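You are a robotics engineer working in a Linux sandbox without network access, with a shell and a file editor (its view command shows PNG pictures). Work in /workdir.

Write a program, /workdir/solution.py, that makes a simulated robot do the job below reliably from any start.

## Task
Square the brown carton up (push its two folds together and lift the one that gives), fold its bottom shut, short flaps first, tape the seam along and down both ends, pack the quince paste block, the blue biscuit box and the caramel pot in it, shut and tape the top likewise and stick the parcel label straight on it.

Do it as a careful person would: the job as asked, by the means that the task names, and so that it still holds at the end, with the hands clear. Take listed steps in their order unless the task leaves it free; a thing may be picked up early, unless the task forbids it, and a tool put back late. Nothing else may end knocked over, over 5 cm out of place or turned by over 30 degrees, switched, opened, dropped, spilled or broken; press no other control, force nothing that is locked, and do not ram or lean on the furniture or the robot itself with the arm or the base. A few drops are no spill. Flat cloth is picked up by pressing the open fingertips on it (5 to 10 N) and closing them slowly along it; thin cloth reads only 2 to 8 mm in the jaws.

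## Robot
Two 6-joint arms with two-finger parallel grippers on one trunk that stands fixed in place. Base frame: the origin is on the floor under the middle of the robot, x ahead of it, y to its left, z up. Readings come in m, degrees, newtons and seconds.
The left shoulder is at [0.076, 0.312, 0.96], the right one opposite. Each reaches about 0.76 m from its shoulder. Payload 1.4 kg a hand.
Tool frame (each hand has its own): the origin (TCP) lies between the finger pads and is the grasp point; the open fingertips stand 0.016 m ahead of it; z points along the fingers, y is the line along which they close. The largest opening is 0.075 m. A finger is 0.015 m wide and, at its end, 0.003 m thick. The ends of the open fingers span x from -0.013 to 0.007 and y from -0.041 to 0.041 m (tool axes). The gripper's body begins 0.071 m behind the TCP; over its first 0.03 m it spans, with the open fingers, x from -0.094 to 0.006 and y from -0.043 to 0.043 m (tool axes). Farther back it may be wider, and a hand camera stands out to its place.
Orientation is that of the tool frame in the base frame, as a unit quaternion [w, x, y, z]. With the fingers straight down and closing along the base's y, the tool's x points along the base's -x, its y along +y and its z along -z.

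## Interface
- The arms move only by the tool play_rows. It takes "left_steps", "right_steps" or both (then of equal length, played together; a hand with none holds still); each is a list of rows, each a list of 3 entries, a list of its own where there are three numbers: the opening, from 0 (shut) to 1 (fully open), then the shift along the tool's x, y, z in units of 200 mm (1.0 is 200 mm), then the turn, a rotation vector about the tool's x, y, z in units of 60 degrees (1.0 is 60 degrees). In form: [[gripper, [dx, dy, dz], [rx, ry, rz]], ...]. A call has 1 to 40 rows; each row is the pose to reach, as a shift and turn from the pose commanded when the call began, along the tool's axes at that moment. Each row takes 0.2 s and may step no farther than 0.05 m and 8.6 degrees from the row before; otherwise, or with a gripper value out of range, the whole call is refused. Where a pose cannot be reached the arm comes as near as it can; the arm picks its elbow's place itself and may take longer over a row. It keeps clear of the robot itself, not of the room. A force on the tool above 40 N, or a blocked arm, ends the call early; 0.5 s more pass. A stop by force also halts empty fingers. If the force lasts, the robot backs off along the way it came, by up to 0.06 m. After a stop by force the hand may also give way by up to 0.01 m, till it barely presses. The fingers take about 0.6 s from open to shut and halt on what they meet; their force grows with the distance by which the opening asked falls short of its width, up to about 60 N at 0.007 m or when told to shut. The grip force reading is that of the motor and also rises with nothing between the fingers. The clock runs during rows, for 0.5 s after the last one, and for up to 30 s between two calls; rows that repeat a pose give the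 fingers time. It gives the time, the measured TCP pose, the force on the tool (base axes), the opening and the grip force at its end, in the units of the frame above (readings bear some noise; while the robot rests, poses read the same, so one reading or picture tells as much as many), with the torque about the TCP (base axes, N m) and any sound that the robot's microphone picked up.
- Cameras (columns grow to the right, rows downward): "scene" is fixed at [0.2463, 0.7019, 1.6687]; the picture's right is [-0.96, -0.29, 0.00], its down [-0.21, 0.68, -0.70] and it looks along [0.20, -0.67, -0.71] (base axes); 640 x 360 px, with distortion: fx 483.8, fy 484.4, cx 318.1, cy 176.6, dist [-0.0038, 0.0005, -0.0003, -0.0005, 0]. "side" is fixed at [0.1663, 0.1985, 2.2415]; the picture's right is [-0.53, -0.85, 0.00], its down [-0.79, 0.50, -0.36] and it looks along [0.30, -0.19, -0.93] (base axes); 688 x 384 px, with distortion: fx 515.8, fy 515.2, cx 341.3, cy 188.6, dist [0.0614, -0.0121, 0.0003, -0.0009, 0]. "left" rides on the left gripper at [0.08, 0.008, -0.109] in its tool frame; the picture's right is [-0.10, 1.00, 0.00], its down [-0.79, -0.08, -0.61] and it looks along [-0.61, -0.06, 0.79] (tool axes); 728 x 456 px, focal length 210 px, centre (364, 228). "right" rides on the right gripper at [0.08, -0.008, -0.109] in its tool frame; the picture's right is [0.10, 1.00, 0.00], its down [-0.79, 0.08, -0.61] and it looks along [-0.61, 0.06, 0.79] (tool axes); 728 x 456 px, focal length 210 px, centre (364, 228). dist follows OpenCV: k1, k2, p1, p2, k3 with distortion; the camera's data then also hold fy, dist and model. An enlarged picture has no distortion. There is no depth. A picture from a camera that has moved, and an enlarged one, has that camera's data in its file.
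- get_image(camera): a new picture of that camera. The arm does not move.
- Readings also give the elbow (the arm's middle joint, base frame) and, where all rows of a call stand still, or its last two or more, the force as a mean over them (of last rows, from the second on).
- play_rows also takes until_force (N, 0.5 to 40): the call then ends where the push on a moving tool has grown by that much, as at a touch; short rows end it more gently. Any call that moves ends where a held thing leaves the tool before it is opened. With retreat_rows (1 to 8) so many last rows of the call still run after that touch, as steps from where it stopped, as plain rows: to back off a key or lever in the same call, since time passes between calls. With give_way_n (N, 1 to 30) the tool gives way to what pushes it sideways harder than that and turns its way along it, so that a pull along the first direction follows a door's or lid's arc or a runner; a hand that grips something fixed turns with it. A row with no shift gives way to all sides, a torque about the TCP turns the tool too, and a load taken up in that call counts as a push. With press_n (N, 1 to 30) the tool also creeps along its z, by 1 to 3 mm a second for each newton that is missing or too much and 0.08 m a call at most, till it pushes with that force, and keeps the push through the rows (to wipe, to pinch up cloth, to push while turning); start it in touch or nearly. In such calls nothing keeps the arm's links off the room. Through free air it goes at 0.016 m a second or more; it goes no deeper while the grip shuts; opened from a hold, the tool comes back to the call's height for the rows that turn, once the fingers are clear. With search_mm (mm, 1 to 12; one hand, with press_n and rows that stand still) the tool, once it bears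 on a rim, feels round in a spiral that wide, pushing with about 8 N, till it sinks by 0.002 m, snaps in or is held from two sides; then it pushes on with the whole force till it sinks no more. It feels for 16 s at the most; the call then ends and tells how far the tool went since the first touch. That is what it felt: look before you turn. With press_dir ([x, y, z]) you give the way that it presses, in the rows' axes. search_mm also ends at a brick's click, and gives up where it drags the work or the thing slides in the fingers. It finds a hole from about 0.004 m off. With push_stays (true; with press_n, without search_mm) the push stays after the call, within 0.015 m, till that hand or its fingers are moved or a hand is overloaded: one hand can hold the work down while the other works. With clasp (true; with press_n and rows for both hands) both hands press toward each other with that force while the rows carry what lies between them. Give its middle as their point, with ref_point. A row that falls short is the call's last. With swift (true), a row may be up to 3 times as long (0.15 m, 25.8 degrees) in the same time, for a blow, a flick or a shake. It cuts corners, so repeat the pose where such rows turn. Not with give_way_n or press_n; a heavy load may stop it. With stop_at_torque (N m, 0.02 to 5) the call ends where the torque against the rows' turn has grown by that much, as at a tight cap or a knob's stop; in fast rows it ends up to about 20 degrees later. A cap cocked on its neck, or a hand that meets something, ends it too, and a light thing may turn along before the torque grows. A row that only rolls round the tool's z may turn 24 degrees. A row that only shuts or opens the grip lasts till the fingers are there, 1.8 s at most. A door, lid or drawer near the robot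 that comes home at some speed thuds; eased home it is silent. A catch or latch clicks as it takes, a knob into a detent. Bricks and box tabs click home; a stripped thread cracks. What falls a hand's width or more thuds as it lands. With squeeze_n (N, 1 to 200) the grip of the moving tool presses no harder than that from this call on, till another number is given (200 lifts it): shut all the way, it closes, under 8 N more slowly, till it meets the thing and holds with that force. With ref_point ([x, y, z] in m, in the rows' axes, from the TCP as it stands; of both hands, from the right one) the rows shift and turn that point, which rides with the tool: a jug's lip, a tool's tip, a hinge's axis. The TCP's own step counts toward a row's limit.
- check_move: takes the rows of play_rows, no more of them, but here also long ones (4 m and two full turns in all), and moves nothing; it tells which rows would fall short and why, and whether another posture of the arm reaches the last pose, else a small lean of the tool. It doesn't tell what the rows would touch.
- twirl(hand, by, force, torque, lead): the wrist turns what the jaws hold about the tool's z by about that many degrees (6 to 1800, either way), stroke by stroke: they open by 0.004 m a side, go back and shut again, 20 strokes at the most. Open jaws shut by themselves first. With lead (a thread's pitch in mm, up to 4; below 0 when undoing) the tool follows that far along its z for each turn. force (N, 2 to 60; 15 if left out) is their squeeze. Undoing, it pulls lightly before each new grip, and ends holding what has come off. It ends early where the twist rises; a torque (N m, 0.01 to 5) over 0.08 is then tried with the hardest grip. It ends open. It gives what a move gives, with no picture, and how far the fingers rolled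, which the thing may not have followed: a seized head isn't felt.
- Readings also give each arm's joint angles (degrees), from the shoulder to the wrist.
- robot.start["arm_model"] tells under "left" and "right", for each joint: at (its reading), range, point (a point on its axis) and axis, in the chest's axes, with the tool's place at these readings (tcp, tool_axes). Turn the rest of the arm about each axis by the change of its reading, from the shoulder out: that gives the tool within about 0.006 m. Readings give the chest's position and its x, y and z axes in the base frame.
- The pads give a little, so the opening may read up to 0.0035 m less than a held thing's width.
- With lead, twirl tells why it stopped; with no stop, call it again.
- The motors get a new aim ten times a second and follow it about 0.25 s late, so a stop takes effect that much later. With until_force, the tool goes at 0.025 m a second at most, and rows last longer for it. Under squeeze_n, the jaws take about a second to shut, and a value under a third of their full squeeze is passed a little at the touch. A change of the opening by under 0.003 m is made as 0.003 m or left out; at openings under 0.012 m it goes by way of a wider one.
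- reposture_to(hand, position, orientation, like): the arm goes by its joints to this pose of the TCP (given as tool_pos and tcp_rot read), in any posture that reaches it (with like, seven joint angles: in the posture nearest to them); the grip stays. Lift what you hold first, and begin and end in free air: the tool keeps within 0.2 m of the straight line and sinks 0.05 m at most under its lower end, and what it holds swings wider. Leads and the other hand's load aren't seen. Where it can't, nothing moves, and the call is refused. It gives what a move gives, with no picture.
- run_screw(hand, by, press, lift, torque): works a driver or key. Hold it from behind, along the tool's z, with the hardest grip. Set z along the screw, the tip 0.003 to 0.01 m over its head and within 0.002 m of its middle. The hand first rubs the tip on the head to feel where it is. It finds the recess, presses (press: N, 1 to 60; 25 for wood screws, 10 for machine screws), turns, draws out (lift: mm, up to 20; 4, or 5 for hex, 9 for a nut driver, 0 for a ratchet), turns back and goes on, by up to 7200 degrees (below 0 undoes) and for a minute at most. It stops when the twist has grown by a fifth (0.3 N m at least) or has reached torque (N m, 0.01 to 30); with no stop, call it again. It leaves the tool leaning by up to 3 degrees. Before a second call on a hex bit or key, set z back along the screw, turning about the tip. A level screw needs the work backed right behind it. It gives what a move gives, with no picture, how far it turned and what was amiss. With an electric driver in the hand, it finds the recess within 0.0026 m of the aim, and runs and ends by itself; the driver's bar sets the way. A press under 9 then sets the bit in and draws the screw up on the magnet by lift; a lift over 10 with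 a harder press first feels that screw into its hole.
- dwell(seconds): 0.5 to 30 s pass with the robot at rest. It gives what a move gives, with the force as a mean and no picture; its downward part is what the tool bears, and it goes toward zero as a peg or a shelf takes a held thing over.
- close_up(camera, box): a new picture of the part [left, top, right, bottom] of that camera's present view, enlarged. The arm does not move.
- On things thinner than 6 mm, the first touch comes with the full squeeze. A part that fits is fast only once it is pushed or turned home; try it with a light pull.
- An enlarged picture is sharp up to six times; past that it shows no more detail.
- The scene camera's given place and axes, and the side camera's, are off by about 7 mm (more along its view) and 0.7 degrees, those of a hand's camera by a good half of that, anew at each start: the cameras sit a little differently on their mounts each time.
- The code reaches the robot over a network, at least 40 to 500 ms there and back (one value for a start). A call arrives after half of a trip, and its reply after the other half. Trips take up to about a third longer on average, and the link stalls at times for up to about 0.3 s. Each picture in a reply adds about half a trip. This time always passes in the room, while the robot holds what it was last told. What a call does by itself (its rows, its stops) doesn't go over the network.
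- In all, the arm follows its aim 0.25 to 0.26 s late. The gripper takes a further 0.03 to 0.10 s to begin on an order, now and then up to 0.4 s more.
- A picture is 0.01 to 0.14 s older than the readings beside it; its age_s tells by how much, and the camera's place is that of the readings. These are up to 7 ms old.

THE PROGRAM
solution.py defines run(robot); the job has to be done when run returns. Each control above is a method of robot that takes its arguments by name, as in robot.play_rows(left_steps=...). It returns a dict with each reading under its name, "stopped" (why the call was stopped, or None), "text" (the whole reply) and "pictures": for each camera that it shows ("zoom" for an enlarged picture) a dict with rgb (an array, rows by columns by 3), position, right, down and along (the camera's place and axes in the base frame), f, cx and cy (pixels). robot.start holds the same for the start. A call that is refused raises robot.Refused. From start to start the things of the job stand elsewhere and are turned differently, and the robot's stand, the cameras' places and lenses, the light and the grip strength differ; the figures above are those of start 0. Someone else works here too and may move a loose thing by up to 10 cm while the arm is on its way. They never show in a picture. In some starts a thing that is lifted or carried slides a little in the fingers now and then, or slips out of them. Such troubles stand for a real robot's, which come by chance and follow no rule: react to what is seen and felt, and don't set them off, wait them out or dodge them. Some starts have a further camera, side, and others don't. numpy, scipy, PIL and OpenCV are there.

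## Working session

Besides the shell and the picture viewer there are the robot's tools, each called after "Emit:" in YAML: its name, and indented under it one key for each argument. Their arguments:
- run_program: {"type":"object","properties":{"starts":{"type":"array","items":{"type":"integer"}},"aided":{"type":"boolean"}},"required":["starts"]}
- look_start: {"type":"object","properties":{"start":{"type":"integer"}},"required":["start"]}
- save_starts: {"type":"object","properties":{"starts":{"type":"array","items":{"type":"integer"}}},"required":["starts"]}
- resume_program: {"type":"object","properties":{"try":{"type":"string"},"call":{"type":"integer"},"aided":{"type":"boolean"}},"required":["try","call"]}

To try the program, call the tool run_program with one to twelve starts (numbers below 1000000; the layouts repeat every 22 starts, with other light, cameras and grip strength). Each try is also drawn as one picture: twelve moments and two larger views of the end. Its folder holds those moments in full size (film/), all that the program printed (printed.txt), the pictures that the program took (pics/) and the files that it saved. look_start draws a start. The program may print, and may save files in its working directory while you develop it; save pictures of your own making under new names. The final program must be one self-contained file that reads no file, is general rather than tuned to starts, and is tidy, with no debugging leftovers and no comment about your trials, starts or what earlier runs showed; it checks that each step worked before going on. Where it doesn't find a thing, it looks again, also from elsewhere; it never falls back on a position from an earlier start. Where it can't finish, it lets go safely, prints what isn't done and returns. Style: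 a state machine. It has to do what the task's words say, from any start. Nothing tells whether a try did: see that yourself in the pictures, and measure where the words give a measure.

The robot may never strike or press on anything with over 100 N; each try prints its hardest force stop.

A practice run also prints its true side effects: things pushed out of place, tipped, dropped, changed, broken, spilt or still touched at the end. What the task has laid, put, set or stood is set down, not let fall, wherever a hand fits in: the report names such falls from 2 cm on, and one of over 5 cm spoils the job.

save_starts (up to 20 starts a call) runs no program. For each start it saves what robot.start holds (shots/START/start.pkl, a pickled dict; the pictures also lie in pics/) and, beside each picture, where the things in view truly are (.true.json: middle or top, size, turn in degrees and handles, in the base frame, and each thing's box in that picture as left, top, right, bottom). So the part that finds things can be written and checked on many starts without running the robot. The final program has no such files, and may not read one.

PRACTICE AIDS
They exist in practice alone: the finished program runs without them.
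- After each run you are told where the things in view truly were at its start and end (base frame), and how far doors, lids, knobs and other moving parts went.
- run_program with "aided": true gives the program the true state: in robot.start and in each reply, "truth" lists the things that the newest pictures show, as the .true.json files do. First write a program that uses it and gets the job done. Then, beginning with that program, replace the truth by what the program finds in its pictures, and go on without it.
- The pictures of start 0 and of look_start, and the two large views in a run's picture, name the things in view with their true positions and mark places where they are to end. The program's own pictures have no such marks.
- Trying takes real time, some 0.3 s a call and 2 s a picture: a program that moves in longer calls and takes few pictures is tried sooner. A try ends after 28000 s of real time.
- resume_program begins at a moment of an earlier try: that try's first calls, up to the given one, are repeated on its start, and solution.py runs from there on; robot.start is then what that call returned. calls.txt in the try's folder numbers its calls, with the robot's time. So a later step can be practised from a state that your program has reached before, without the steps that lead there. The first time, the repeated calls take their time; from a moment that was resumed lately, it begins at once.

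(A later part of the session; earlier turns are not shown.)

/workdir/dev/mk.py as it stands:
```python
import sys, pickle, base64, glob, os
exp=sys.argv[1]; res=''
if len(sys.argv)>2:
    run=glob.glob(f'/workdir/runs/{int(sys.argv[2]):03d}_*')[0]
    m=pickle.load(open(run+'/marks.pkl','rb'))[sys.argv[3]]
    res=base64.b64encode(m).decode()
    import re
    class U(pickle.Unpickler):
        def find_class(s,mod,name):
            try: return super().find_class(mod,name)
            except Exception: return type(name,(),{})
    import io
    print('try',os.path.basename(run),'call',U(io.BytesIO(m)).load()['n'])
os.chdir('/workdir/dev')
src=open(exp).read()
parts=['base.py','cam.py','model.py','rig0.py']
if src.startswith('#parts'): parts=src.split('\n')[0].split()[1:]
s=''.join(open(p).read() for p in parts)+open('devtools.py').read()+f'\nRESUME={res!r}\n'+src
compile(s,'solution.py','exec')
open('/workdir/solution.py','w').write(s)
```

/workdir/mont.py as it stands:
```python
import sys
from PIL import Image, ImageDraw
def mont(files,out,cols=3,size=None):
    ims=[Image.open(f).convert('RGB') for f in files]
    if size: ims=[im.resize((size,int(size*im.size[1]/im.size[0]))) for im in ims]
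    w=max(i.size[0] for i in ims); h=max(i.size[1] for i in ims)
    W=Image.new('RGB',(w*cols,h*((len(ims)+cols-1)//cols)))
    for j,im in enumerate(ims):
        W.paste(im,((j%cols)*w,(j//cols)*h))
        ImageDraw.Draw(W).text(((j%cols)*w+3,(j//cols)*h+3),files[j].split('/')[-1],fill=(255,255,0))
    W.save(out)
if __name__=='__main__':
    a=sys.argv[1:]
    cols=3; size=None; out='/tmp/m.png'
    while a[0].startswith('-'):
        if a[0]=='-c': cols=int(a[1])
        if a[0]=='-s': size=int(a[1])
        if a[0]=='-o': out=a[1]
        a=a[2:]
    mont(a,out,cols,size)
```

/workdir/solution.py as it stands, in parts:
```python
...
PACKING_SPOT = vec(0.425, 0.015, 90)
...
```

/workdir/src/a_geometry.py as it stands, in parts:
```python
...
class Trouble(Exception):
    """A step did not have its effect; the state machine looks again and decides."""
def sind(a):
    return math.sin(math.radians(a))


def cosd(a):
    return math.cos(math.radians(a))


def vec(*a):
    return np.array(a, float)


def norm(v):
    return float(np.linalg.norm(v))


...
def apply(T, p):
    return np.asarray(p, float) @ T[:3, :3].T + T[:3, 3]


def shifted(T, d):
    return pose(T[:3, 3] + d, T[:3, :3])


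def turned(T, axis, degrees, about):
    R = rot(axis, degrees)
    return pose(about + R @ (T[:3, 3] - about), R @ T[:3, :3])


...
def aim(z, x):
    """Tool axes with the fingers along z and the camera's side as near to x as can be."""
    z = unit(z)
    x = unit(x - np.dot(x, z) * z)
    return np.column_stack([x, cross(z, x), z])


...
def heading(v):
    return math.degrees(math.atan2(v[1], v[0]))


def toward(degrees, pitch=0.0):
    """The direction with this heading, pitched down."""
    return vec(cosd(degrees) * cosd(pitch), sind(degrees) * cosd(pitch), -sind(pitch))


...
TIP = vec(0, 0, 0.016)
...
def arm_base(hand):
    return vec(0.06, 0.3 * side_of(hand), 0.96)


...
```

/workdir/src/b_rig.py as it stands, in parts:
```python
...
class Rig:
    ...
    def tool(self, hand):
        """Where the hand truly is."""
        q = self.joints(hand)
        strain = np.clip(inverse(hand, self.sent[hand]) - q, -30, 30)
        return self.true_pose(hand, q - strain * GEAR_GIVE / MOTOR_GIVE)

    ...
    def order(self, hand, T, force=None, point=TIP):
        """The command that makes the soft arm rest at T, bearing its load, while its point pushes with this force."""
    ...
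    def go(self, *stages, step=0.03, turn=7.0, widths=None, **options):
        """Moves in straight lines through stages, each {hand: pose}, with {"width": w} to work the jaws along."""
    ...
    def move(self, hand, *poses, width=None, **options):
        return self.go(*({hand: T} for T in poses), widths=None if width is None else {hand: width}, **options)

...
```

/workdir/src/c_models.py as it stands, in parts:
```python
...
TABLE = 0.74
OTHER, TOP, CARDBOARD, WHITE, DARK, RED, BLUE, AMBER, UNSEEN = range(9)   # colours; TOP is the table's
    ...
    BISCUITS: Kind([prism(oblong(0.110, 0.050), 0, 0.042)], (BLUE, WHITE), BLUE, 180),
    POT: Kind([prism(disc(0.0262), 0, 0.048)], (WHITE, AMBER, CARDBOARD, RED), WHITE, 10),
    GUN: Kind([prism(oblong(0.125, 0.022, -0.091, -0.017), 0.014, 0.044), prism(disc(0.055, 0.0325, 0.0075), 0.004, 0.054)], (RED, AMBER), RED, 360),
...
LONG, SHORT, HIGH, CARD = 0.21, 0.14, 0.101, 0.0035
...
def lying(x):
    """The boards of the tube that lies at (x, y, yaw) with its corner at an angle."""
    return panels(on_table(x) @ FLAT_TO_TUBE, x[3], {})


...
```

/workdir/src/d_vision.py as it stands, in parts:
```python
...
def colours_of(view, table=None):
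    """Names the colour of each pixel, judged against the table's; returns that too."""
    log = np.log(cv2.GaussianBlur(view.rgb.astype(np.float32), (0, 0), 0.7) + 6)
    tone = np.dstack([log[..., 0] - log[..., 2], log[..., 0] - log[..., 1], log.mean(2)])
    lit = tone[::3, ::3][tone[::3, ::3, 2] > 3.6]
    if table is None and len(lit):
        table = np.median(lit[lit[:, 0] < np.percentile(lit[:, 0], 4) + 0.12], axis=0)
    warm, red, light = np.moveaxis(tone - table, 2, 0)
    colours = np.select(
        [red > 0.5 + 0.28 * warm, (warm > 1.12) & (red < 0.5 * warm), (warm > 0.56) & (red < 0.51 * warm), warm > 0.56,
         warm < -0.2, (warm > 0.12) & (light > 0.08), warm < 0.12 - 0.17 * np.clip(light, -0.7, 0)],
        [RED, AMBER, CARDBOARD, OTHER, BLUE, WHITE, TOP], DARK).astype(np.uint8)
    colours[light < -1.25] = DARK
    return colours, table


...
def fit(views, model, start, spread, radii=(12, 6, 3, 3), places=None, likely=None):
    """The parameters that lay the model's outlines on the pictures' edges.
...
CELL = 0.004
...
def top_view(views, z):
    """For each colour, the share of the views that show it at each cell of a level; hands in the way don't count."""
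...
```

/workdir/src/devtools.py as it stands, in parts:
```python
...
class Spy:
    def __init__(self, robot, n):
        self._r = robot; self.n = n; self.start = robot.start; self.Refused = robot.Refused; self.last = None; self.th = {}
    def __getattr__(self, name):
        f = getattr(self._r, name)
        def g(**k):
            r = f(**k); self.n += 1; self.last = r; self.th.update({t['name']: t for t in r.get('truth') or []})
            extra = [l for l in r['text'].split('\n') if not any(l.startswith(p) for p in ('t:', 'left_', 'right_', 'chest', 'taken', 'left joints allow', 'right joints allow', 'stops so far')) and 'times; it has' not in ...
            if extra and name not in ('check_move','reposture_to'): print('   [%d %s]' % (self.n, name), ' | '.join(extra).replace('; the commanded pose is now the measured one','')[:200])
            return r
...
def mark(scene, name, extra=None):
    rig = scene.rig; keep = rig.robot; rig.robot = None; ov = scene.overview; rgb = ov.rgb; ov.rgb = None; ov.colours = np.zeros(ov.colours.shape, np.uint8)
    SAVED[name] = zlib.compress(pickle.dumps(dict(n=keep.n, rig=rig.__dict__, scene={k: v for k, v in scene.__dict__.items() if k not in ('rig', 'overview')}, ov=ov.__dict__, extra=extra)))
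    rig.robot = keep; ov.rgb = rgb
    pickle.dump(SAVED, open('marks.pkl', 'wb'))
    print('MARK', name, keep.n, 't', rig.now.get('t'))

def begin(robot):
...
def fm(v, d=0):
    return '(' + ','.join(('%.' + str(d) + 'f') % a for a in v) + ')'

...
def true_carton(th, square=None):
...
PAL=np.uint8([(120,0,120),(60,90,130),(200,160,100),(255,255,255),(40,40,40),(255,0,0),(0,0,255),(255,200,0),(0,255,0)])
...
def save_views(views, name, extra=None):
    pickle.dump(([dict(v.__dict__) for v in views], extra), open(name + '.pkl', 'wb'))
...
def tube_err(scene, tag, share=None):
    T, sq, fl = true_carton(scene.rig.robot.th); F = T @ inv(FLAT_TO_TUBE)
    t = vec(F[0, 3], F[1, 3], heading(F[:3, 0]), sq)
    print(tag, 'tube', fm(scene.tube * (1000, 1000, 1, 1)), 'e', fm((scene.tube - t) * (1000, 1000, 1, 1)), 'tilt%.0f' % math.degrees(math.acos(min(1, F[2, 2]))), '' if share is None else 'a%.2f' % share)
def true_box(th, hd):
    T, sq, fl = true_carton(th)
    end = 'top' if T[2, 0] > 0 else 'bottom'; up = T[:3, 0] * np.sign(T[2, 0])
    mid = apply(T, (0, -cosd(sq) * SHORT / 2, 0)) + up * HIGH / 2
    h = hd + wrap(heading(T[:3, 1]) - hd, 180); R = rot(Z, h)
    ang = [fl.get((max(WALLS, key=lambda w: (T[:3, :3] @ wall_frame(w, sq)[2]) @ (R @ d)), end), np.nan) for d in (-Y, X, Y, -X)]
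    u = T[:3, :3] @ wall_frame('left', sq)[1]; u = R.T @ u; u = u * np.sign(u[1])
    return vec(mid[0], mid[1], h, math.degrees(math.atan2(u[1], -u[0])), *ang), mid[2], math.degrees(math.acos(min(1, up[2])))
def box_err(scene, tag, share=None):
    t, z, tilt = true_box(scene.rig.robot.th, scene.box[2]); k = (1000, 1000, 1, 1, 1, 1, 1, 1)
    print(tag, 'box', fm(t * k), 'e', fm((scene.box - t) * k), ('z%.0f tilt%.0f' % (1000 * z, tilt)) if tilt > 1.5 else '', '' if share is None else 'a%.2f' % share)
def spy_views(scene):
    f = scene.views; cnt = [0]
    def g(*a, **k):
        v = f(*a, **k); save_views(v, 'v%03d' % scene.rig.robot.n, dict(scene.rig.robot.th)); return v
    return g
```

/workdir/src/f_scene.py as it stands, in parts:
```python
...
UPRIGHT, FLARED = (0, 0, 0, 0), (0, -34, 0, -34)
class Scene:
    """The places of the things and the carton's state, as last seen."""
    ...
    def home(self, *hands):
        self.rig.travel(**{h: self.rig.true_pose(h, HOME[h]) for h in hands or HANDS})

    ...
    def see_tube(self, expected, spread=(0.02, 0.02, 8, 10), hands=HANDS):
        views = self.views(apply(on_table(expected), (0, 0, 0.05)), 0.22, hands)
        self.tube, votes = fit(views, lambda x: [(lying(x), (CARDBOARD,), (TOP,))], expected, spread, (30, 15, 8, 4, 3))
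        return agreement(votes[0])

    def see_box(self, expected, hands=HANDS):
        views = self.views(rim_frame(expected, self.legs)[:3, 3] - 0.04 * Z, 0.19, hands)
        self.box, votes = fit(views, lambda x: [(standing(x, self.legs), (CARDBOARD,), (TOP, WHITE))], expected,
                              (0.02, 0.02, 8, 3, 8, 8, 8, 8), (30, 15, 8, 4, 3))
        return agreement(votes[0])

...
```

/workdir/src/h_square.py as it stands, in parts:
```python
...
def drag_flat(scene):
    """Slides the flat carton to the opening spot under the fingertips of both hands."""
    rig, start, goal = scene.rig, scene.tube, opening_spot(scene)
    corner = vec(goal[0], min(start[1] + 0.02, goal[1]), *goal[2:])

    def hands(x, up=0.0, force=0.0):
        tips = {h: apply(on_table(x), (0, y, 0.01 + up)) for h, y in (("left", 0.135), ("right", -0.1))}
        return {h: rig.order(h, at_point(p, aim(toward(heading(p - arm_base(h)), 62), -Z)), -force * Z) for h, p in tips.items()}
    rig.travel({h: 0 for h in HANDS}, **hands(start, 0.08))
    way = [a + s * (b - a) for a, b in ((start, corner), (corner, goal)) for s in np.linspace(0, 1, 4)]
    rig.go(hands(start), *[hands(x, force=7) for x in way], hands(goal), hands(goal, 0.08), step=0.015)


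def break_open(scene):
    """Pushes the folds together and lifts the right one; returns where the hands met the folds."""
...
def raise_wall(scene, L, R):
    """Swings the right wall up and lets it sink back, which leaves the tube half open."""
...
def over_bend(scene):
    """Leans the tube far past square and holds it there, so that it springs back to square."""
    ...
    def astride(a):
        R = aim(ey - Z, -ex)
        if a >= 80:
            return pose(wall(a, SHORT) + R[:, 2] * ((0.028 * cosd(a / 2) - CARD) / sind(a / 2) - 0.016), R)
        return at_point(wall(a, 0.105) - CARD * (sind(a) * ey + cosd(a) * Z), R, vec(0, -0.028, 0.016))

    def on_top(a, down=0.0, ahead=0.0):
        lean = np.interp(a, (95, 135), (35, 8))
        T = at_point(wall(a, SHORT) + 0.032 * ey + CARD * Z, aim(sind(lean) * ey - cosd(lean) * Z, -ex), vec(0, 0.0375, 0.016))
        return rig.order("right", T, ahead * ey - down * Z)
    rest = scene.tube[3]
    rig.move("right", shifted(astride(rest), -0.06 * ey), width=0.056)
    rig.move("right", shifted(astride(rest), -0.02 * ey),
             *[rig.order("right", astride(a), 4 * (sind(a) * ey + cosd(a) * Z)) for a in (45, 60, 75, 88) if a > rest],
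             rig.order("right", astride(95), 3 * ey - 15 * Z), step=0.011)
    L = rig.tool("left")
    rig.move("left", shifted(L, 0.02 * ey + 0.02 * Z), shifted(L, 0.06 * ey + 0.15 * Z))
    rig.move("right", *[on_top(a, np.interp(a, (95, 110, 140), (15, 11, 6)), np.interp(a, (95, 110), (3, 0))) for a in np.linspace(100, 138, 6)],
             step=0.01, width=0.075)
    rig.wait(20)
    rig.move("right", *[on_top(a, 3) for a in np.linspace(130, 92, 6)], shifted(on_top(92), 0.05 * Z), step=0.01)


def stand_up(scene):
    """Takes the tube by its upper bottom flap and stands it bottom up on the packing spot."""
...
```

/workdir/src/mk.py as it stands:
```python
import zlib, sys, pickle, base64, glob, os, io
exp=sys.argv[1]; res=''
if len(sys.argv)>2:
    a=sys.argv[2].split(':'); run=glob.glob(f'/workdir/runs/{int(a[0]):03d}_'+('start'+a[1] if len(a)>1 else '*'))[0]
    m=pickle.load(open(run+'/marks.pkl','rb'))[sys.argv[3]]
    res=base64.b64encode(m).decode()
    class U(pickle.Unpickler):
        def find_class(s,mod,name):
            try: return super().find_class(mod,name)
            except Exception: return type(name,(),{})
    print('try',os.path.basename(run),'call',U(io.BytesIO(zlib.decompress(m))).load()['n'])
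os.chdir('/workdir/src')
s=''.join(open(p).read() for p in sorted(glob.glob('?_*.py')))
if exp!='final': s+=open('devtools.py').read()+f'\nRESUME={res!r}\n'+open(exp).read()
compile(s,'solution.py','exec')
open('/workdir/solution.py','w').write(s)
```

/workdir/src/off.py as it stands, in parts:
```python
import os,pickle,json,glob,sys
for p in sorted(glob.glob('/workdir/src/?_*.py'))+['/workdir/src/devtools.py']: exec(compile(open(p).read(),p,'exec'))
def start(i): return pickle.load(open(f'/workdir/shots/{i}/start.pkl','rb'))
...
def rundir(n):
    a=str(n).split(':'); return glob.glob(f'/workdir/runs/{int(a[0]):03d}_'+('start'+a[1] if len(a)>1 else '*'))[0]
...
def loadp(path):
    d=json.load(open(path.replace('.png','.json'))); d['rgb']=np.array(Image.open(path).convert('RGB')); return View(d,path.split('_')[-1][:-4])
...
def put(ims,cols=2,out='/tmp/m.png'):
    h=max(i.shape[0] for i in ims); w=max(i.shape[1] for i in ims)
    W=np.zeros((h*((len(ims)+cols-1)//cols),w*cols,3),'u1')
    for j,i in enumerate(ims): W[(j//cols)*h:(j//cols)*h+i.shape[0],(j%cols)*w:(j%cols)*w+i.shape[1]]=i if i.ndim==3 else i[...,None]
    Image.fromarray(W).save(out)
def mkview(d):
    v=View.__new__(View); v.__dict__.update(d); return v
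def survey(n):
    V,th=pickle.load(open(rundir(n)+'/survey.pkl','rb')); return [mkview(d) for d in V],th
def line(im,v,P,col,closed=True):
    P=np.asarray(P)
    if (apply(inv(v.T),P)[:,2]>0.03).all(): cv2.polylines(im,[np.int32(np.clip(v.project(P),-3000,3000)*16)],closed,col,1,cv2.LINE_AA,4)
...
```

Emit:
run_program:
  starts: [13,9,8]
  aided: true

```text
start 13: the program ran to its end; ended at 153 s after 83 calls; force stops 0; side effects: none; picture: runs/054_start13/film.png
truly, at the start (base frame, m): brown carton middle [0.475, -0.08, 0.742], turned -90.0 degrees; quince paste block middle [0.361, 0.182, 0.758], turned -178.0 degrees; brown carton inside top [0.43, -0.08, 0.813], turned -90.0 degrees; blue biscuit box middle [0.61, 0.275, 0.761], turned -114.0 degrees; caramel pot middle [0.45, 0.358, 0.764], turned 125.0 degrees; parcel label middle [0.665, 0.11, 0.815], turned -90.0 degrees; brown carton front bottom flap middle [0.389, -0.08, 0.742], turned to 0.0 degrees (shut 90.0, open 0.0); brown carton left bottom flap middle [0.393, -0.045, 0.748], turned to 0.0 degrees (shut 90.0, open 0.0); brown carton back bottom flap middle [0.389, -0.22, 0.751], turned to 0.0 degrees (shut 90.0, open 0.0); brown carton right bottom flap middle [0.393, -0.255, 0.744], turned to -0.0 degrees (shut 90.0, open 0.0); brown carton left wall middle [0.475, -0.045, 0.748], turned to 2.0 degrees (shut 90.0, open 0.0); brown carton back wall middle [0.475, -0.22, 0.751], turned to 178.0 degrees (shut 90.0, open 0.0); brown carton right wall middle [0.475, -0.255, 0.744], turned to 2.0 degrees (shut 90.0, open 0.0); brown carton left top flap middle [0.557, -0.045, 0.748], turned to 0.0 degrees (shut 90.0, open 0.0); brown carton front top flap middle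 [0.561, -0.08, 0.742], turned to 0.0 degrees (shut 90.0, open 0.0); brown carton back top flap middle [0.561, -0.22, 0.751], turned to 0.0 degrees (shut 90.0, open 0.0)
truly, at the end (base frame, m): brown carton middle [0.474, 0.065, 0.742], turned -88.0 degrees; quince paste block middle [0.541, 0.364, 0.758], turned -90.0 degrees; brown carton inside top [0.429, 0.064, 0.813], turned -88.0 degrees; blue biscuit box middle [0.61, 0.275, 0.761], turned -114.0 degrees; caramel pot middle [0.45, 0.358, 0.764], turned 125.0 degrees; parcel label middle [0.665, 0.11, 0.815], turned -90.0 degrees; brown carton back bottom flap middle [0.392, -0.057, 0.819], turned to 0.0 degrees (shut 90.0, open 0.0); brown carton back wall middle [0.478, -0.054, 0.819], turned to 148.4 degrees (shut 90.0, open 0.0); brown carton right bottom flap middle [0.397, -0.103, 0.779], turned to -0.0 degrees (shut 90.0, open 0.0); brown carton right wall middle [0.48, -0.1, 0.779], turned to 31.6 degrees (shut 90.0, open 0.0); brown carton back top flap middle [0.564, -0.051, 0.819], turned to 0.0 degrees (shut 90.0, open 0.0); brown carton right top flap middle [0.562, -0.097, 0.779], turned to -0.0 degrees (shut 90.0, open 0.0); brown carton front bottom flap middle [0.388, 0.062, 0.742], turned to 0.0 degrees (shut 90.0, open 0.0); brown carton left bottom flap middle [0.39, 0.109, 0.782], turned to 0.0 degrees (shut 90.0, open 0.0); brown carton left wall middle [0.473, 0.112, 0.782], turned to 31.6 degrees (shut 90.0, open 0.0); brown carton front top flap middle [0.56, 0.068, 0.742], turned to 0.3 degrees (shut 90.0, open 0.0)
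truly, parts that move: brown carton front bottom flap turns from 90 (shut) to 0 (open) degrees: 0 at the start, 0 to 0.1 on the way, 0 at the end; brown carton left bottom flap turns from 90 (shut) to 0 (open) degrees: 0 at the start, 0 to 0 on the way, 0 at the end; brown carton back bottom flap turns from 90 (shut) to 0 (open) degrees: 0 at the start, 0 to 0 on the way, 0 at the end; brown carton right bottom flap turns from 90 (shut) to 0 (open) degrees: -0 at the start, -0 to -0 on the way, -0 at the end; brown carton left wall turns from 90 (shut) to 0 (open) degrees: 2 at the start, 2 to 84.8 on the way, 31.6 at the end; brown carton back wall turns from 90 (shut) to 0 (open) degrees: 178 at the start, 95.2 to 178 on the way, 148.4 at the end; brown carton right wall turns from 90 (shut) to 0 (open) degrees: 2 at the start, 2 to 84.8 on the way, 31.6 at the end; brown carton left top flap turns from 90 (shut) to 0 (open) degrees: 0 at the start, 0 to 0 on the way, 0 at the end
off (-0.1,0.3,-0.0,-4.8,-0.1,3.5) (-0.4,-0.3,0.3,-0.4,-0.9,1.5) edges (308,442)
 B(615,277,66)e(5,2,0) Q(367,185,3)e(6,3,1) C(456,361,0)e(6,3,-0)
MARK survey 36 t 35.2
 B(615,277,66)e(5,2,0) Q(543,366,-91)e(2,2,-1) C(456,361,0)e(6,3,-0)
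flat tube (480,-150,-0,2) e (5,0,-0,-0) tilt0 a0.97
MARK clear 53 t 64.2
dragged tube (471,-127,1,2) e (4,3,1,-0) tilt0 a0.97
MARK dragged 59 t 77.0
rest tube (474,-139,-1,27) e (-4,-10,-6,1) tilt14 a0.80
MARK rest 68 t 98.7
   [71 play_rows] stopped in row 4 (right hand): the held thing left the tool
square tube (481,-60,1,51) e (5,-55,-1,19) tilt0 a0.35
MARK square 80 t 142.2
TROUBLE the flap is not in the jaws
 B(615,277,66)e(5,2,0) Q(543,366,-91)e(2,2,-1) C(456,361,0)e(6,3,-0)

start 9: the program ran to its end; ended at 214 s after 119 calls; force stops 0; side effects: none; picture: runs/054_start9/film.png
truly, at the start (base frame, m): brown carton middle [0.526, -0.291, 0.742], turned -65.0 degrees; quince paste block middle [0.567, -0.072, 0.758], turned 159.0 degrees; brown carton inside top [0.485, -0.31, 0.813], turned -65.0 degrees; blue biscuit box middle [0.532, 0.201, 0.761], turned -177.0 degrees; caramel pot middle [0.506, 0.053, 0.764], turned 170.0 degrees; parcel label middle [0.722, 0.013, 0.815], turned -65.0 degrees; brown carton left bottom flap middle [0.436, -0.294, 0.748], turned to 0.0 degrees (shut 90.0, open 0.0); brown carton front bottom flap middle [0.448, -0.328, 0.742], turned to 0.0 degrees (shut 90.0, open 0.0); brown carton left wall middle [0.511, -0.259, 0.748], turned to 2.0 degrees (shut 90.0, open 0.0); brown carton back bottom flap middle [0.507, -0.454, 0.751], turned to 0.0 degrees (shut 90.0, open 0.0); brown carton left top flap middle [0.585, -0.224, 0.748], turned to 0.0 degrees (shut 90.0, open 0.0); brown carton right bottom flap middle [0.526, -0.484, 0.744], turned to -0.0 degrees (shut 90.0, open 0.0); brown carton front top flap middle [0.604, -0.254, 0.742], turned to 0.0 degrees (shut 90.0, open 0.0);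 brown carton back wall middle [0.585, -0.418, 0.751], turned to 178.0 degrees (shut 90.0, open 0.0)
truly, at the end (base frame, m): brown carton middle [0.464, 0.087, 0.742], turned -88.0 degrees; quince paste block middle [0.676, 0.258, 0.758], turned -180.0 degrees; brown carton inside top [0.42, 0.085, 0.813], turned -88.0 degrees; blue biscuit box middle [0.534, 0.22, 0.761], turned -179.0 degrees; caramel pot middle [0.441, 0.258, 0.764], turned -54.0 degrees; parcel label middle [0.722, 0.013, 0.815], turned -65.0 degrees; brown carton back bottom flap middle [0.382, -0.035, 0.819], turned to 0.0 degrees (shut 90.0, open 0.0); brown carton right bottom flap middle [0.387, -0.081, 0.779], turned to 0.0 degrees (shut 90.0, open 0.0); brown carton back wall middle [0.468, -0.032, 0.819], turned to 148.4 degrees (shut 90.0, open 0.0); brown carton right wall middle [0.47, -0.079, 0.779], turned to 31.6 degrees (shut 90.0, open 0.0); brown carton back top flap middle [0.555, -0.029, 0.819], turned to 0.0 degrees (shut 90.0, open 0.0); brown carton right top flap middle [0.552, -0.076, 0.779], turned to -0.0 degrees (shut 90.0, open 0.0); brown carton front bottom flap middle [0.378, 0.084, 0.742], turned to 0.8 degrees (shut 90.0, open 0.0); brown carton left bottom flap middle [0.38, 0.13, 0.782], turned to 0.0 degrees (shut 90.0, open 0.0); brown carton left wall middle [0.463, 0.133, 0.782], turned to 31.6 degrees (shut 90.0, open 0.0); brown carton front top flap middle [0.551, 0.09, 0.742], turned to 0.4 degrees (shut 90.0, open 0.0)
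truly, parts that move: brown carton left bottom flap turns from 90 (shut) to 0 (open) degrees: 0 at the start, 0 to 0 on the way, 0 at the end; brown carton front bottom flap turns from 90 (shut) to 0 (open) degrees: 0 at the start, 0 to 0.8 on the way, 0.8 at the end; brown carton left wall turns from 90 (shut) to 0 (open) degrees: 2 at the start, 2 to 83.7 on the way, 31.6 at the end; brown carton back bottom flap turns from 90 (shut) to 0 (open) degrees: 0 at the start, 0 to 0 on the way, 0 at the end; brown carton left top flap turns from 90 (shut) to 0 (open) degrees: 0 at the start, 0 to 0.3 on the way, 0.3 at the end; brown carton right bottom flap turns from 90 (shut) to 0 (open) degrees: -0 at the start, -0 to -0 on the way, 0 at the end; brown carton front top flap turns from 90 (shut) to 0 (open) degrees: 0 at the start, 0 to 0.4 on the way, 0.4 at the end; brown carton back wall turns from 90 (shut) to 0 (open) degrees: 178 at the start, 96.3 to 178 on the way, 148.4 at the end
off (0.5,-0.2,0.4,1.6,1.4,2.3) (1.1,0.2,0.8,-0.3,3.5,-3.3) edges (392,299)
 B(526,203,3)e(-6,2,0) Q(560,-70,-22)e(-7,2,-1) C(500,55,0)e(-6,2,0)
MARK survey 36 t 34.8
 B(526,203,3)e(-6,2,0) Q(676,259,180)e(0,1,0) C(435,259,-0)e(-6,1,0)
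flat tube (548,-353,25,2) e (-7,1,0,0) tilt0 a0.96
MARK clear 88 t 118.7
dragged tube (466,-126,3,2) e (-12,21,9,0) tilt1 a0.94
MARK dragged 95 t 138.0
rest tube (464,-129,2,31) e (-12,-1,-1,2) tilt7 a0.68
MARK rest 104 t 160.4
   [107 play_rows] stopped in row 4 (right hand): the held thing left the tool
square tube (451,-143,4,76) e (-16,-160,2,45) tilt0 a0.17
MARK square 116 t 203.6
TROUBLE the flap is not in the jaws
 B(526,203,3)e(-8,-17,2) Q(676,259,180)e(0,1,0) C(435,259,-0)e(-6,1,0)

start 8: the program ran to its end; ended at 81 s after 83 calls; force stops 0; side effects: none; picture: runs/054_start8/film.png
truly, at the start (base frame, m): brown carton middle [0.541, -0.153, 0.742], turned -90.0 degrees; quince paste block middle [0.768, 0.151, 0.758], turned 88.0 degrees; brown carton inside top [0.496, -0.153, 0.813], turned -90.0 degrees; blue biscuit box middle [0.496, 0.056, 0.761], turned -56.0 degrees; caramel pot middle [0.485, 0.167, 0.764], turned -101.0 degrees; parcel label middle [0.756, -0.034, 0.815], turned -100.0 degrees; brown carton front bottom flap middle [0.454, -0.153, 0.742], turned to 0.0 degrees (shut 90.0, open 0.0); brown carton left bottom flap middle [0.458, -0.118, 0.748], turned to 0.0 degrees (shut 90.0, open 0.0); brown carton back bottom flap middle [0.455, -0.293, 0.751], turned to 0.0 degrees (shut 90.0, open 0.0); brown carton right bottom flap middle [0.459, -0.328, 0.744], turned to -0.0 degrees (shut 90.0, open 0.0); brown carton left wall middle [0.541, -0.118, 0.748], turned to 2.0 degrees (shut 90.0, open 0.0); brown carton back wall middle [0.541, -0.293, 0.751], turned to 178.0 degrees (shut 90.0, open 0.0); brown carton right wall middle [0.542, -0.328, 0.744], turned to 2.0 degrees (shut 90.0, open 0.0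); brown carton left top flap middle [0.623, -0.117, 0.748], turned to 0.0 degrees (shut 90.0, open 0.0); brown carton front top flap middle [0.627, -0.152, 0.742], turned to 0.0 degrees (shut 90.0, open 0.0); brown carton back top flap middle [0.628, -0.292, 0.751], turned to 0.0 degrees (shut 90.0, open 0.0)
truly, at the end (base frame, m): brown carton middle [0.541, -0.153, 0.742], turned -90.0 degrees; quince paste block middle [0.768, 0.151, 0.758], turned 88.0 degrees; brown carton inside top [0.496, -0.153, 0.813], turned -90.0 degrees; blue biscuit box middle [0.496, 0.056, 0.761], turned -56.0 degrees; caramel pot middle [0.485, 0.167, 0.764], turned -101.0 degrees; parcel label middle [0.756, -0.034, 0.815], turned -100.0 degrees; brown carton back bottom flap middle [0.455, -0.293, 0.751], turned to 0.0 degrees (shut 90.0, open 0.0); brown carton right bottom flap middle [0.459, -0.328, 0.744], turned to -0.0 degrees (shut 90.0, open 0.0); brown carton back wall middle [0.541, -0.293, 0.751], turned to 178.0 degrees (shut 90.0, open 0.0); brown carton right wall middle [0.542, -0.328, 0.744], turned to 2.0 degrees (shut 90.0, open 0.0); brown carton front bottom flap middle [0.454, -0.153, 0.742], turned to 0.0 degrees (shut 90.0, open 0.0); brown carton left bottom flap middle [0.458, -0.118, 0.748], turned to 0.0 degrees (shut 90.0, open 0.0)
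truly, parts that move: brown carton front bottom flap turns from 90 (shut) to 0 (open) degrees: 0 at the start, 0 to 0 on the way, 0 at the end; brown carton left bottom flap turns from 90 (shut) to 0 (open) degrees: 0 at the start, 0 to 0 on the way, 0 at the end; brown carton back bottom flap turns from 90 (shut) to 0 (open) degrees: 0 at the start, 0 to 0 on the way, 0 at the end; brown carton right bottom flap turns from 90 (shut) to 0 (open) degrees: -0 at the start, -0 to -0 on the way, -0 at the end; brown carton left wall turns from 90 (shut) to 0 (open) degrees: 2 at the start, 2 to 2 on the way, 2 at the end; brown carton back wall turns from 90 (shut) to 0 (open) degrees: 178 at the start, 178 to 178 on the way, 178 at the end; brown carton right wall turns from 90 (shut) to 0 (open) degrees: 2 at the start, 2 to 2 on the way, 2 at the end; brown carton left top flap turns from 90 (shut) to 0 (open) degrees: 0 at the start, 0 to 0 on the way, 0 at the end
off (-0.3,-0.3,0.5,-0.8,-1.9,1.6) (-1.1,-0.4,0.5,-1.0,-2.6,-1.4) edges (394,355)
 B(494,54,-56)e(-2,-2,-0) Q(765,149,-93)e(-3,-2,-1) C(484,167,0)e(-1,-0,0)
MARK survey 36 t 29.7
TROUBLE the caramel pot doesn't stay in its place
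 B(494,54,-56)e(-2,-2,-0) Q(765,149,-93)e(-3,-2,-1) C(484,167,0)e(-1,0,0)
```

```bash
cd /workdir; sed -n 60,80p runs/054_start13/calls.txt | cut -c1-90; ls runs/054_start8/pics | tail -22 | tr '\n' ' '; ls runs/054_start13/film; cd runs; python3 ../mont.py -c 2 -s 640 $(ls 054_start13/pics/*.png | grep -E '06[6-8]_' ) $(ls 054_start8/pics/*left.png | sed -n '12,14p')
```

```text
60 80.6 s play_rows
61 82.1 s play_rows
62 84.0 s play_rows
63 90.7 s play_rows
64 93.6 s play_rows
65 98.7 s play_rows
66 98.8 s close_up
67 99.1 s get_image
68 99.4 s get_image
69 100.7 s play_rows
70 106.7 s play_rows
71 108.7 s play_rows
72 110.4 s play_rows
73 113.5 s play_rows
74 134.2 s dwell
75 139.0 s play_rows
76 139.9 s reposture_to
77 142.2 s play_rows
78 142.4 s close_up
79 142.7 s get_image
80 142.9 s get_image
073_left.json 073_left.png 077_scene.json 077_scene.png 078_right.json 078_right.png 079_left.json 079_left.png 080_side.json 080_side.png 084_left.json 084_left.png 086_left.json 086_left.png 090_scene.json 090_scene.png 091_right.json 091_right.png 092_left.json 092_left.png 093_side.json 093_side.png 00_0s.png
01_11s.png
02_24s.png
03_29s.png
04_43s.png
05_55s.png
06_68s.png
07_81s.png
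08_99s.png
09_113s.png
10_142s.png
11_153s.png
```

View /tmp/m.png

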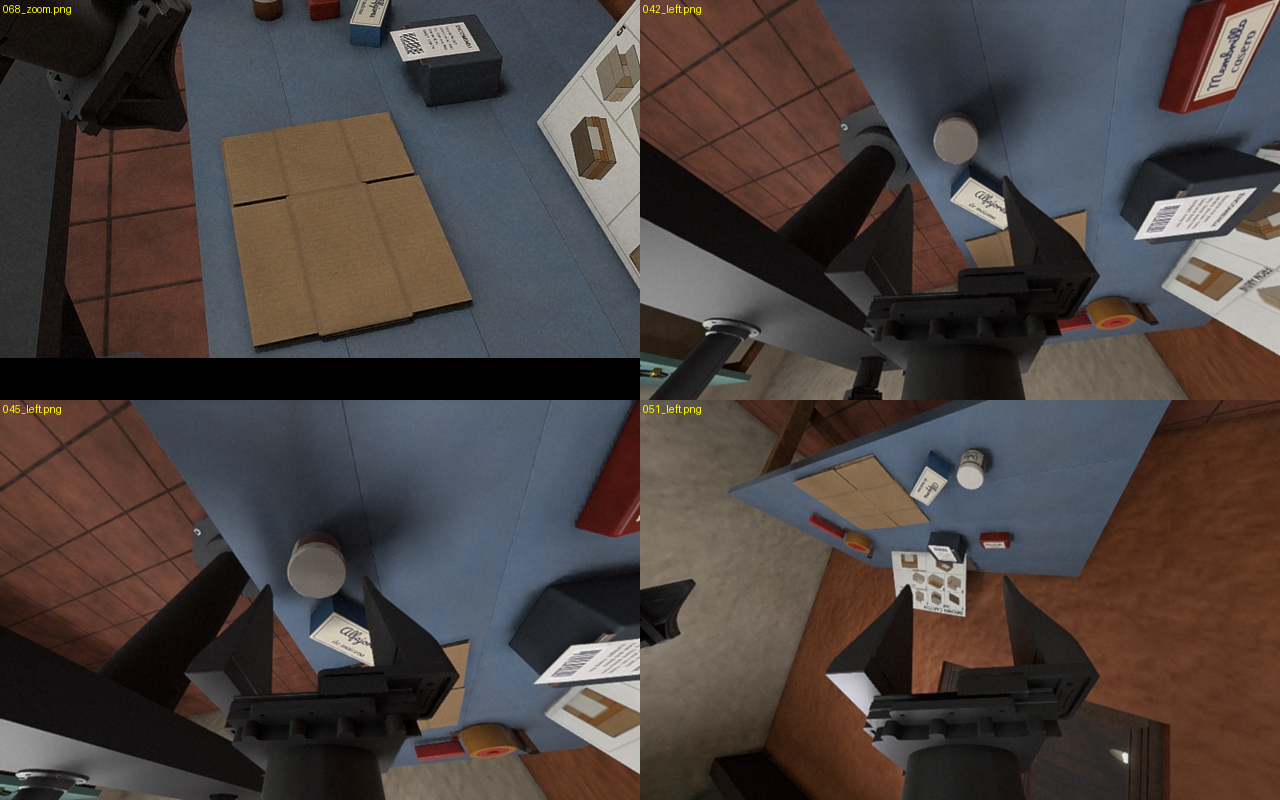

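```bash
cd /workdir/src; cat > /tmp/t.py <<'E'
exec(open('/workdir/src/off.py').read())
V,th=pickle.load(open(rundir('54:13')+'/v068.pkl','rb')); V=[mkview(d) for d in V]
x,votes=fit(V,lambda x:[(lying(x),(CARDBOARD,),(TOP,))],vec(.471,-.127,1,30),(0.02,0.02,8,10),(30,15,8,4,3)); print(x,votes)
ims=[]
for v in V:
    im=v.rgb.copy()
    for b in lying(x): line(im,v,b[[0,2,6,4]],(0,255,0))
    ims.append(cv2.resize(im,(640,380)))
ims.append(cv2.resize(np.array(Image.open(rundir('54:13')+'/film/09_113s.png').convert('RGB')),(640,380)))
put(ims)
E
python3 /tmp/t.py
```

```text
Traceback (most recent call last):
  File "/tmp/t.py", line 2, in <module>
    V,th=pickle.load(open(rundir('54:13')+'/v068.pkl','rb')); V=[mkview(d) for d in V]
                     ~~~~^^^^^^^^^^^^^^^^^^^^^^^^^^^^^^^^^^
FileNotFoundError: [Errno 2] No such file or directory: '/workdir/runs/054_start13/v068.pkl'
```

View /tmp/m.png

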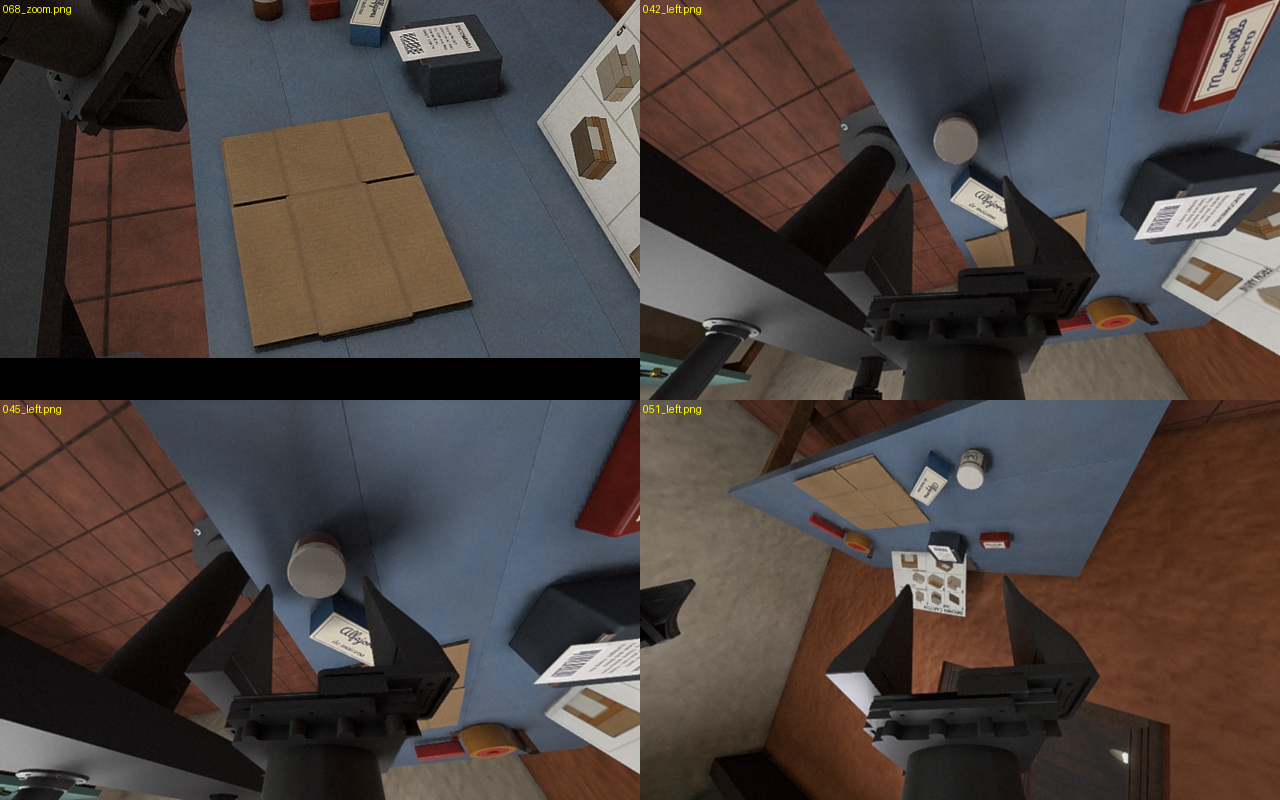

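```bash
cd /workdir/src; python3 - <<'E'
s=open('d_vision.py').read()
s=s.replace('''    colours = np.select(
''','''    bare = np.float32((np.abs(warm) < 0.1) & (light > -1.1))[::4, ::4]
    shade = cv2.GaussianBlur(bare * light[::4, ::4], (0, 0), 8) / (cv2.GaussianBlur(bare, (0, 0), 8) + 0.02)
    shade = np.minimum(cv2.resize(shade, light.shape[::-1]), 0)
    colours = np.select(
''').replace("(warm > 0.12) & (light > 0.08)","(warm > 0.12) & (light > 0.08 + 1.2 * shade)")
open('d_vision.py','w').write(s)
s=open('h_square.py').read()
s=s.replace('''    def hands(x, up=0.0, force=0.0):''','''    def hands(x, up=0.0, force=None):''').replace("aim(toward(heading(p - arm_base(h)), 62), -Z)), -force * Z)","aim(toward(heading(p - arm_base(h)), 62), -Z)), force)")
s=s.replace('''    way = [a + s * (b - a) for a, b in ((start, corner), (corner, goal)) for s in np.linspace(0, 1, 4)]
    rig.go(hands(start), *[hands(x, force=7) for x in way], hands(goal), hands(goal, 0.08), step=0.015)
''','''    way = [hands(a + s * (b - a), 0, min(4, 100 * s * norm((b - a)[:2])) * toward(heading(b - a)) - 7 * Z)
           for a, b in ((start, corner), (corner, goal)) for s in np.linspace(0, 1, 4)]
    rig.go(hands(start), *way, hands(goal), hands(goal, 0.08), step=0.015)
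''')
old=s[s.index("    rest = scene.tube[3]\n"):s.index("    rig.move(\"right\", *[on_top(a, np.interp")]
new='''    rest, L = scene.tube[3], rig.tool("left")
    stop = turned(L, ex, -9, apply(L, TIP))

    def pushing(a, ahead, down):
        return {"left": rig.order("left", stop, -ahead * ey - 4 * Z), "right": rig.order("right", astride(a), ahead * ey - down * Z)}
    rig.move("right", shifted(astride(rest), -0.06 * ey), width=0.056)
    rig.go({"right": shifted(astride(rest), -0.02 * ey)}, *[pushing(a, 4 * sind(a), -4 * cosd(a)) for a in (45, 60, 75) if a > rest],
           pushing(88, 5, 3), step=0.011)
    seen = hinge
    for ahead in (5.5, 7, 8.5, 10):
        rig.go(pushing(101, ahead, 1.1 * ahead), step=0.011)
        hinge = seen + ey * ((apply(rig.tool("left"), TIP) - apply(L, TIP)) @ ey)
        reached = 101 + math.degrees((rig.tool("right") - astride(101))[:3, 3] @ ey / SHORT)
        print('   reached %.0f'%reached, fm(1000*(hinge-seen)))
        if reached > 97:
            break
    else:
        raise Trouble("the tube doesn't go past square")
    rig.go(pushing(101, 3, 15), step=0.011)
    L = rig.tool("left")
    rig.move("left", shifted(L, 0.02 * ey + 0.015 * Z), shifted(L, 0.06 * ey + 0.05 * Z), shifted(L, 0.08 * ey + 0.16 * Z))
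'''
s=s.replace(old,new).replace("np.linspace(100, 138, 6)","np.linspace(103, 138, 6)")
open('h_square.py','w').write(s)
s=open('devtools.py').read()
s=s[:s.index("def spy_views")]+'''_views = Scene.views
def _v(self, *a, **k):
    self.rig.robot.fresh = {}
    v = _views(self, *a, **k); save_views(v, 'v%03d' % self.rig.robot.n, dict(self.rig.robot.fresh)); return v
Scene.views = _v
'''
s=s.replace("self.th = {}\n","self.th = {}; self.fresh = {}\n",1).replace("self.th.update({t['name']: t for t in r.get('truth') or []})\n","self.th.update({t['name']: t for t in r.get('truth') or []}); self.fresh.update({t['name']: t for t in r.get('truth') or []} if name in ('get_image', 'close_up') else {})\n")
s=s.replace("true_carton(scene.rig.robot.th)","true_carton(scene.rig.robot.fresh)").replace("true_box(scene.rig.robot.th,","true_box(scene.rig.robot.fresh,")
s=s.replace("for l in r['text'].split('\\n') if not any","for l in r['text'].split('\\n') if 'left the tool' not in l and not any")
open('devtools.py','w').write(s)
E
cat > /tmp/t.py <<'E'
exec(open('/workdir/src/off.py').read())
ims=[]
for f in ['054_start8/pics/042_left.png','054_start8/pics/045_left.png','054_start8/pics/051_left.png']+[glob.glob('/workdir/runs/054_start9/pics/*_left.png')[12][14:]]:
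    v=loadp('/workdir/runs/'+f); c,_=colours_of(v); ims.append(cv2.resize(PAL[c],(485,304),interpolation=0))
put(ims)
E
python3 /tmp/t.py && echo ok
```

```text
ok
```

View /tmp/m.png

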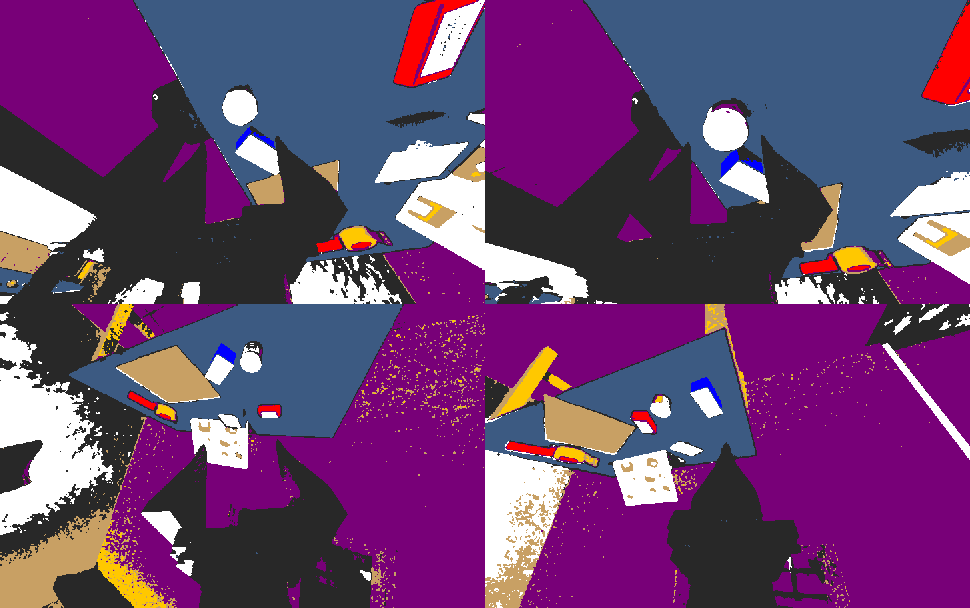

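```bash
cd /workdir/src; sed -i 's/(WHITE, AMBER, CARDBOARD, RED), WHITE, 10)/(WHITE, AMBER, CARDBOARD, RED, OTHER), WHITE, 10)/' c_models.py; cat > /tmp/t.py <<'E'
exec(open('/workdir/src/off.py').read())
ims=[]
for n in ('54:13','54:9','54:8'):
    V,th=survey(n); tv=top_view(V,TABLE); s=tv[TOP]/(1e-3+tv[TOP]+tv[OTHER]+tv[WHITE]+tv[CARDBOARD]+tv[AMBER])
    i=int((-0.45+0.9)/CELL); 
    for y in (-0.3,0.25): print(n,y,'x',fm(tv[TOP][20:55:2,int((y+0.9)/CELL)]*10))
    print(n,'left',fm(tv[TOP][int((0.6-0.2)/CELL),290:360:3]*10))
E
python3 /tmp/t.py
cat > x3.py <<'E'
def run(robot):
    scene,rig,_=begin(robot)
    try:
        L,R=break_open(scene); raise_wall(scene,L,R)
        tube_err(scene,'rest',scene.see_tube(vec(*scene.tube[:3],30))); mark(scene,'rest')
        if scene.tube[3]<15: return
        over_bend(scene); scene.home(); tube_err(scene,'square',scene.see_tube(vec(*scene.tube[:3],90))); mark(scene,'square')
        if scene.tube[3]<80: return
        stand_up(scene); scene.home(); box_err(scene,'stands',scene.see_box(vec(*PACKING_SPOT,90,*UPRIGHT))); mark(scene,'stands')
    except Trouble as e: print('TROUBLE',e)
E
python3 mk.py x3.py 54:9 dragged
```

```text
54:13 -0.3 x (0,0,0,3,10,10,10,9,9,9,3,0,0,0,0,0,0,0)
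54:13 0.25 x (0,0,0,1,7,6,4,4,4,5,5,5,5,5,5,5,5,7)
54:13 left (0,0,2,3,7,8,8,9,9,10,10,10,10,10,10,10,9,10,10,9,4,0,0,0)
54:9 -0.3 x (1,1,1,1,0,0,0,0,0,0,0,0,1,1,0,0,0,0)
54:9 0.25 x (0,0,0,0,0,0,0,0,0,0,0,0,1,2,6,10,10,10)
54:9 left (7,6,6,5,1,0,0,0,0,0,0,0,0,0,0,0,0,0,0,0,0,0,0,0)
54:8 -0.3 x (0,1,0,0,0,0,0,0,0,0,0,0,0,0,4,9,10,6)
54:8 0.25 x (0,0,0,0,0,0,0,0,0,0,0,0,1,1,4,10,10,10)
54:8 left (9,9,9,10,10,10,10,10,10,10,10,10,10,10,10,10,1,1,0,0,0,0,0,0)
try 054_start9 call 95
```

Emit:
resume_program:
  try: "054_start9"
  call: 95
  aided: true

```text
start 9: the program ran to its end; ended at 172 s after 15 calls; force stops 0; side effects: gal carton right is still touched; gal carton back is still touched; gal carton left is still touched; picture: runs/055_start9/film.png
truly, at the start (base frame, m): brown carton middle [0.526, -0.291, 0.742], turned -65.0 degrees; quince paste block middle [0.567, -0.072, 0.758], turned 159.0 degrees; brown carton inside top [0.485, -0.31, 0.813], turned -65.0 degrees; blue biscuit box middle [0.532, 0.201, 0.761], turned -177.0 degrees; caramel pot middle [0.506, 0.053, 0.764], turned 170.0 degrees; parcel label middle [0.722, 0.013, 0.815], turned -65.0 degrees; brown carton left bottom flap middle [0.436, -0.294, 0.748], turned to 0.0 degrees (shut 90.0, open 0.0); brown carton front bottom flap middle [0.448, -0.328, 0.742], turned to 0.0 degrees (shut 90.0, open 0.0); brown carton left wall middle [0.511, -0.259, 0.748], turned to 2.0 degrees (shut 90.0, open 0.0); brown carton back bottom flap middle [0.507, -0.454, 0.751], turned to 0.0 degrees (shut 90.0, open 0.0); brown carton left top flap middle [0.585, -0.224, 0.748], turned to 0.0 degrees (shut 90.0, open 0.0); brown carton right bottom flap middle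 [0.526, -0.484, 0.744], turned to -0.0 degrees (shut 90.0, open 0.0); brown carton front top flap middle [0.604, -0.254, 0.742], turned to 0.0 degrees (shut 90.0, open 0.0); brown carton back wall middle [0.585, -0.418, 0.751], turned to 178.0 degrees (shut 90.0, open 0.0)
truly, at the end (base frame, m): brown carton middle [0.479, -0.052, 0.76], turned -85.0 degrees; quince paste block middle [0.676, 0.258, 0.758], turned -180.0 degrees; brown carton inside top [0.434, -0.044, 0.831], turned -85.0 degrees; blue biscuit box middle [0.532, 0.201, 0.761], turned -177.0 degrees; caramel pot middle [0.441, 0.258, 0.764], turned -54.0 degrees; parcel label middle [0.722, 0.013, 0.815], turned -65.0 degrees; brown carton right wall middle [0.491, -0.179, 0.845], turned to 61.8 degrees (shut 90.0, open 0.0); brown carton left wall middle [0.472, 0.03, 0.811], turned to 61.8 degrees (shut 90.0, open 0.0); brown carton back wall middle [0.485, -0.096, 0.896], turned to 118.2 degrees (shut 90.0, open 0.0); brown carton right bottom flap middle [0.409, -0.186, 0.846], turned to -0.0 degrees (shut 90.0, open 0.0); brown carton right top flap middle [0.573, -0.172, 0.843], turned to -0.0 degrees (shut 90.0, open 0.0); brown carton left top flap middle [0.555, 0.037, 0.81], turned to 0.0 degrees (shut 90.0, open 0.0); brown carton left bottom flap middle [0.39, 0.024, 0.813], turned to 0.0 degrees (shut 90.0, open 0.0); brown carton back bottom flap middle [0.399, -0.104, 0.898], turned to 0.0 degrees (shut 90.0, open 0.0); brown carton back top flap middle [0.571, -0.089, 0.894], turned to 0.0 degrees (shut 90.0, open 0.0); brown carton front top flap middle [0.565, -0.045, 0.759], turned to 0.7 degrees (shut 90.0, open 0.0)
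truly, parts that move: brown carton left bottom flap turns from 90 (shut) to 0 (open) degrees: 0 at the start, 0 to 0 on the way, 0 at the end; brown carton front bottom flap turns from 90 (shut) to 0 (open) degrees: 0 at the start, 0 to 0 on the way, 0 at the end; brown carton left wall turns from 90 (shut) to 0 (open) degrees: 2 at the start, 2 to 82.1 on the way, 61.8 at the end; brown carton back bottom flap turns from 90 (shut) to 0 (open) degrees: 0 at the start, 0 to 0 on the way, 0 at the end; brown carton left top flap turns from 90 (shut) to 0 (open) degrees: 0 at the start, 0 to 0 on the way, 0 at the end; brown carton right bottom flap turns from 90 (shut) to 0 (open) degrees: -0 at the start, -0 to -0 on the way, -0 at the end; brown carton front top flap turns from 90 (shut) to 0 (open) degrees: 0 at the start, 0 to 0.7 on the way, 0.7 at the end; brown carton back wall turns from 90 (shut) to 0 (open) degrees: 178 at the start, 97.9 to 178 on the way, 118.2 at the end
rest tube (464,-125,2,31) e (-8,-0,0,1) tilt0 a0.63
MARK rest 104 t 160.2
   reached 83 (-0,1,0)
   reached 83 (-0,1,0)
   reached 83 (-0,1,0)
   reached 84 (-0,2,0)
TROUBLE the tube doesn't go past square
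```

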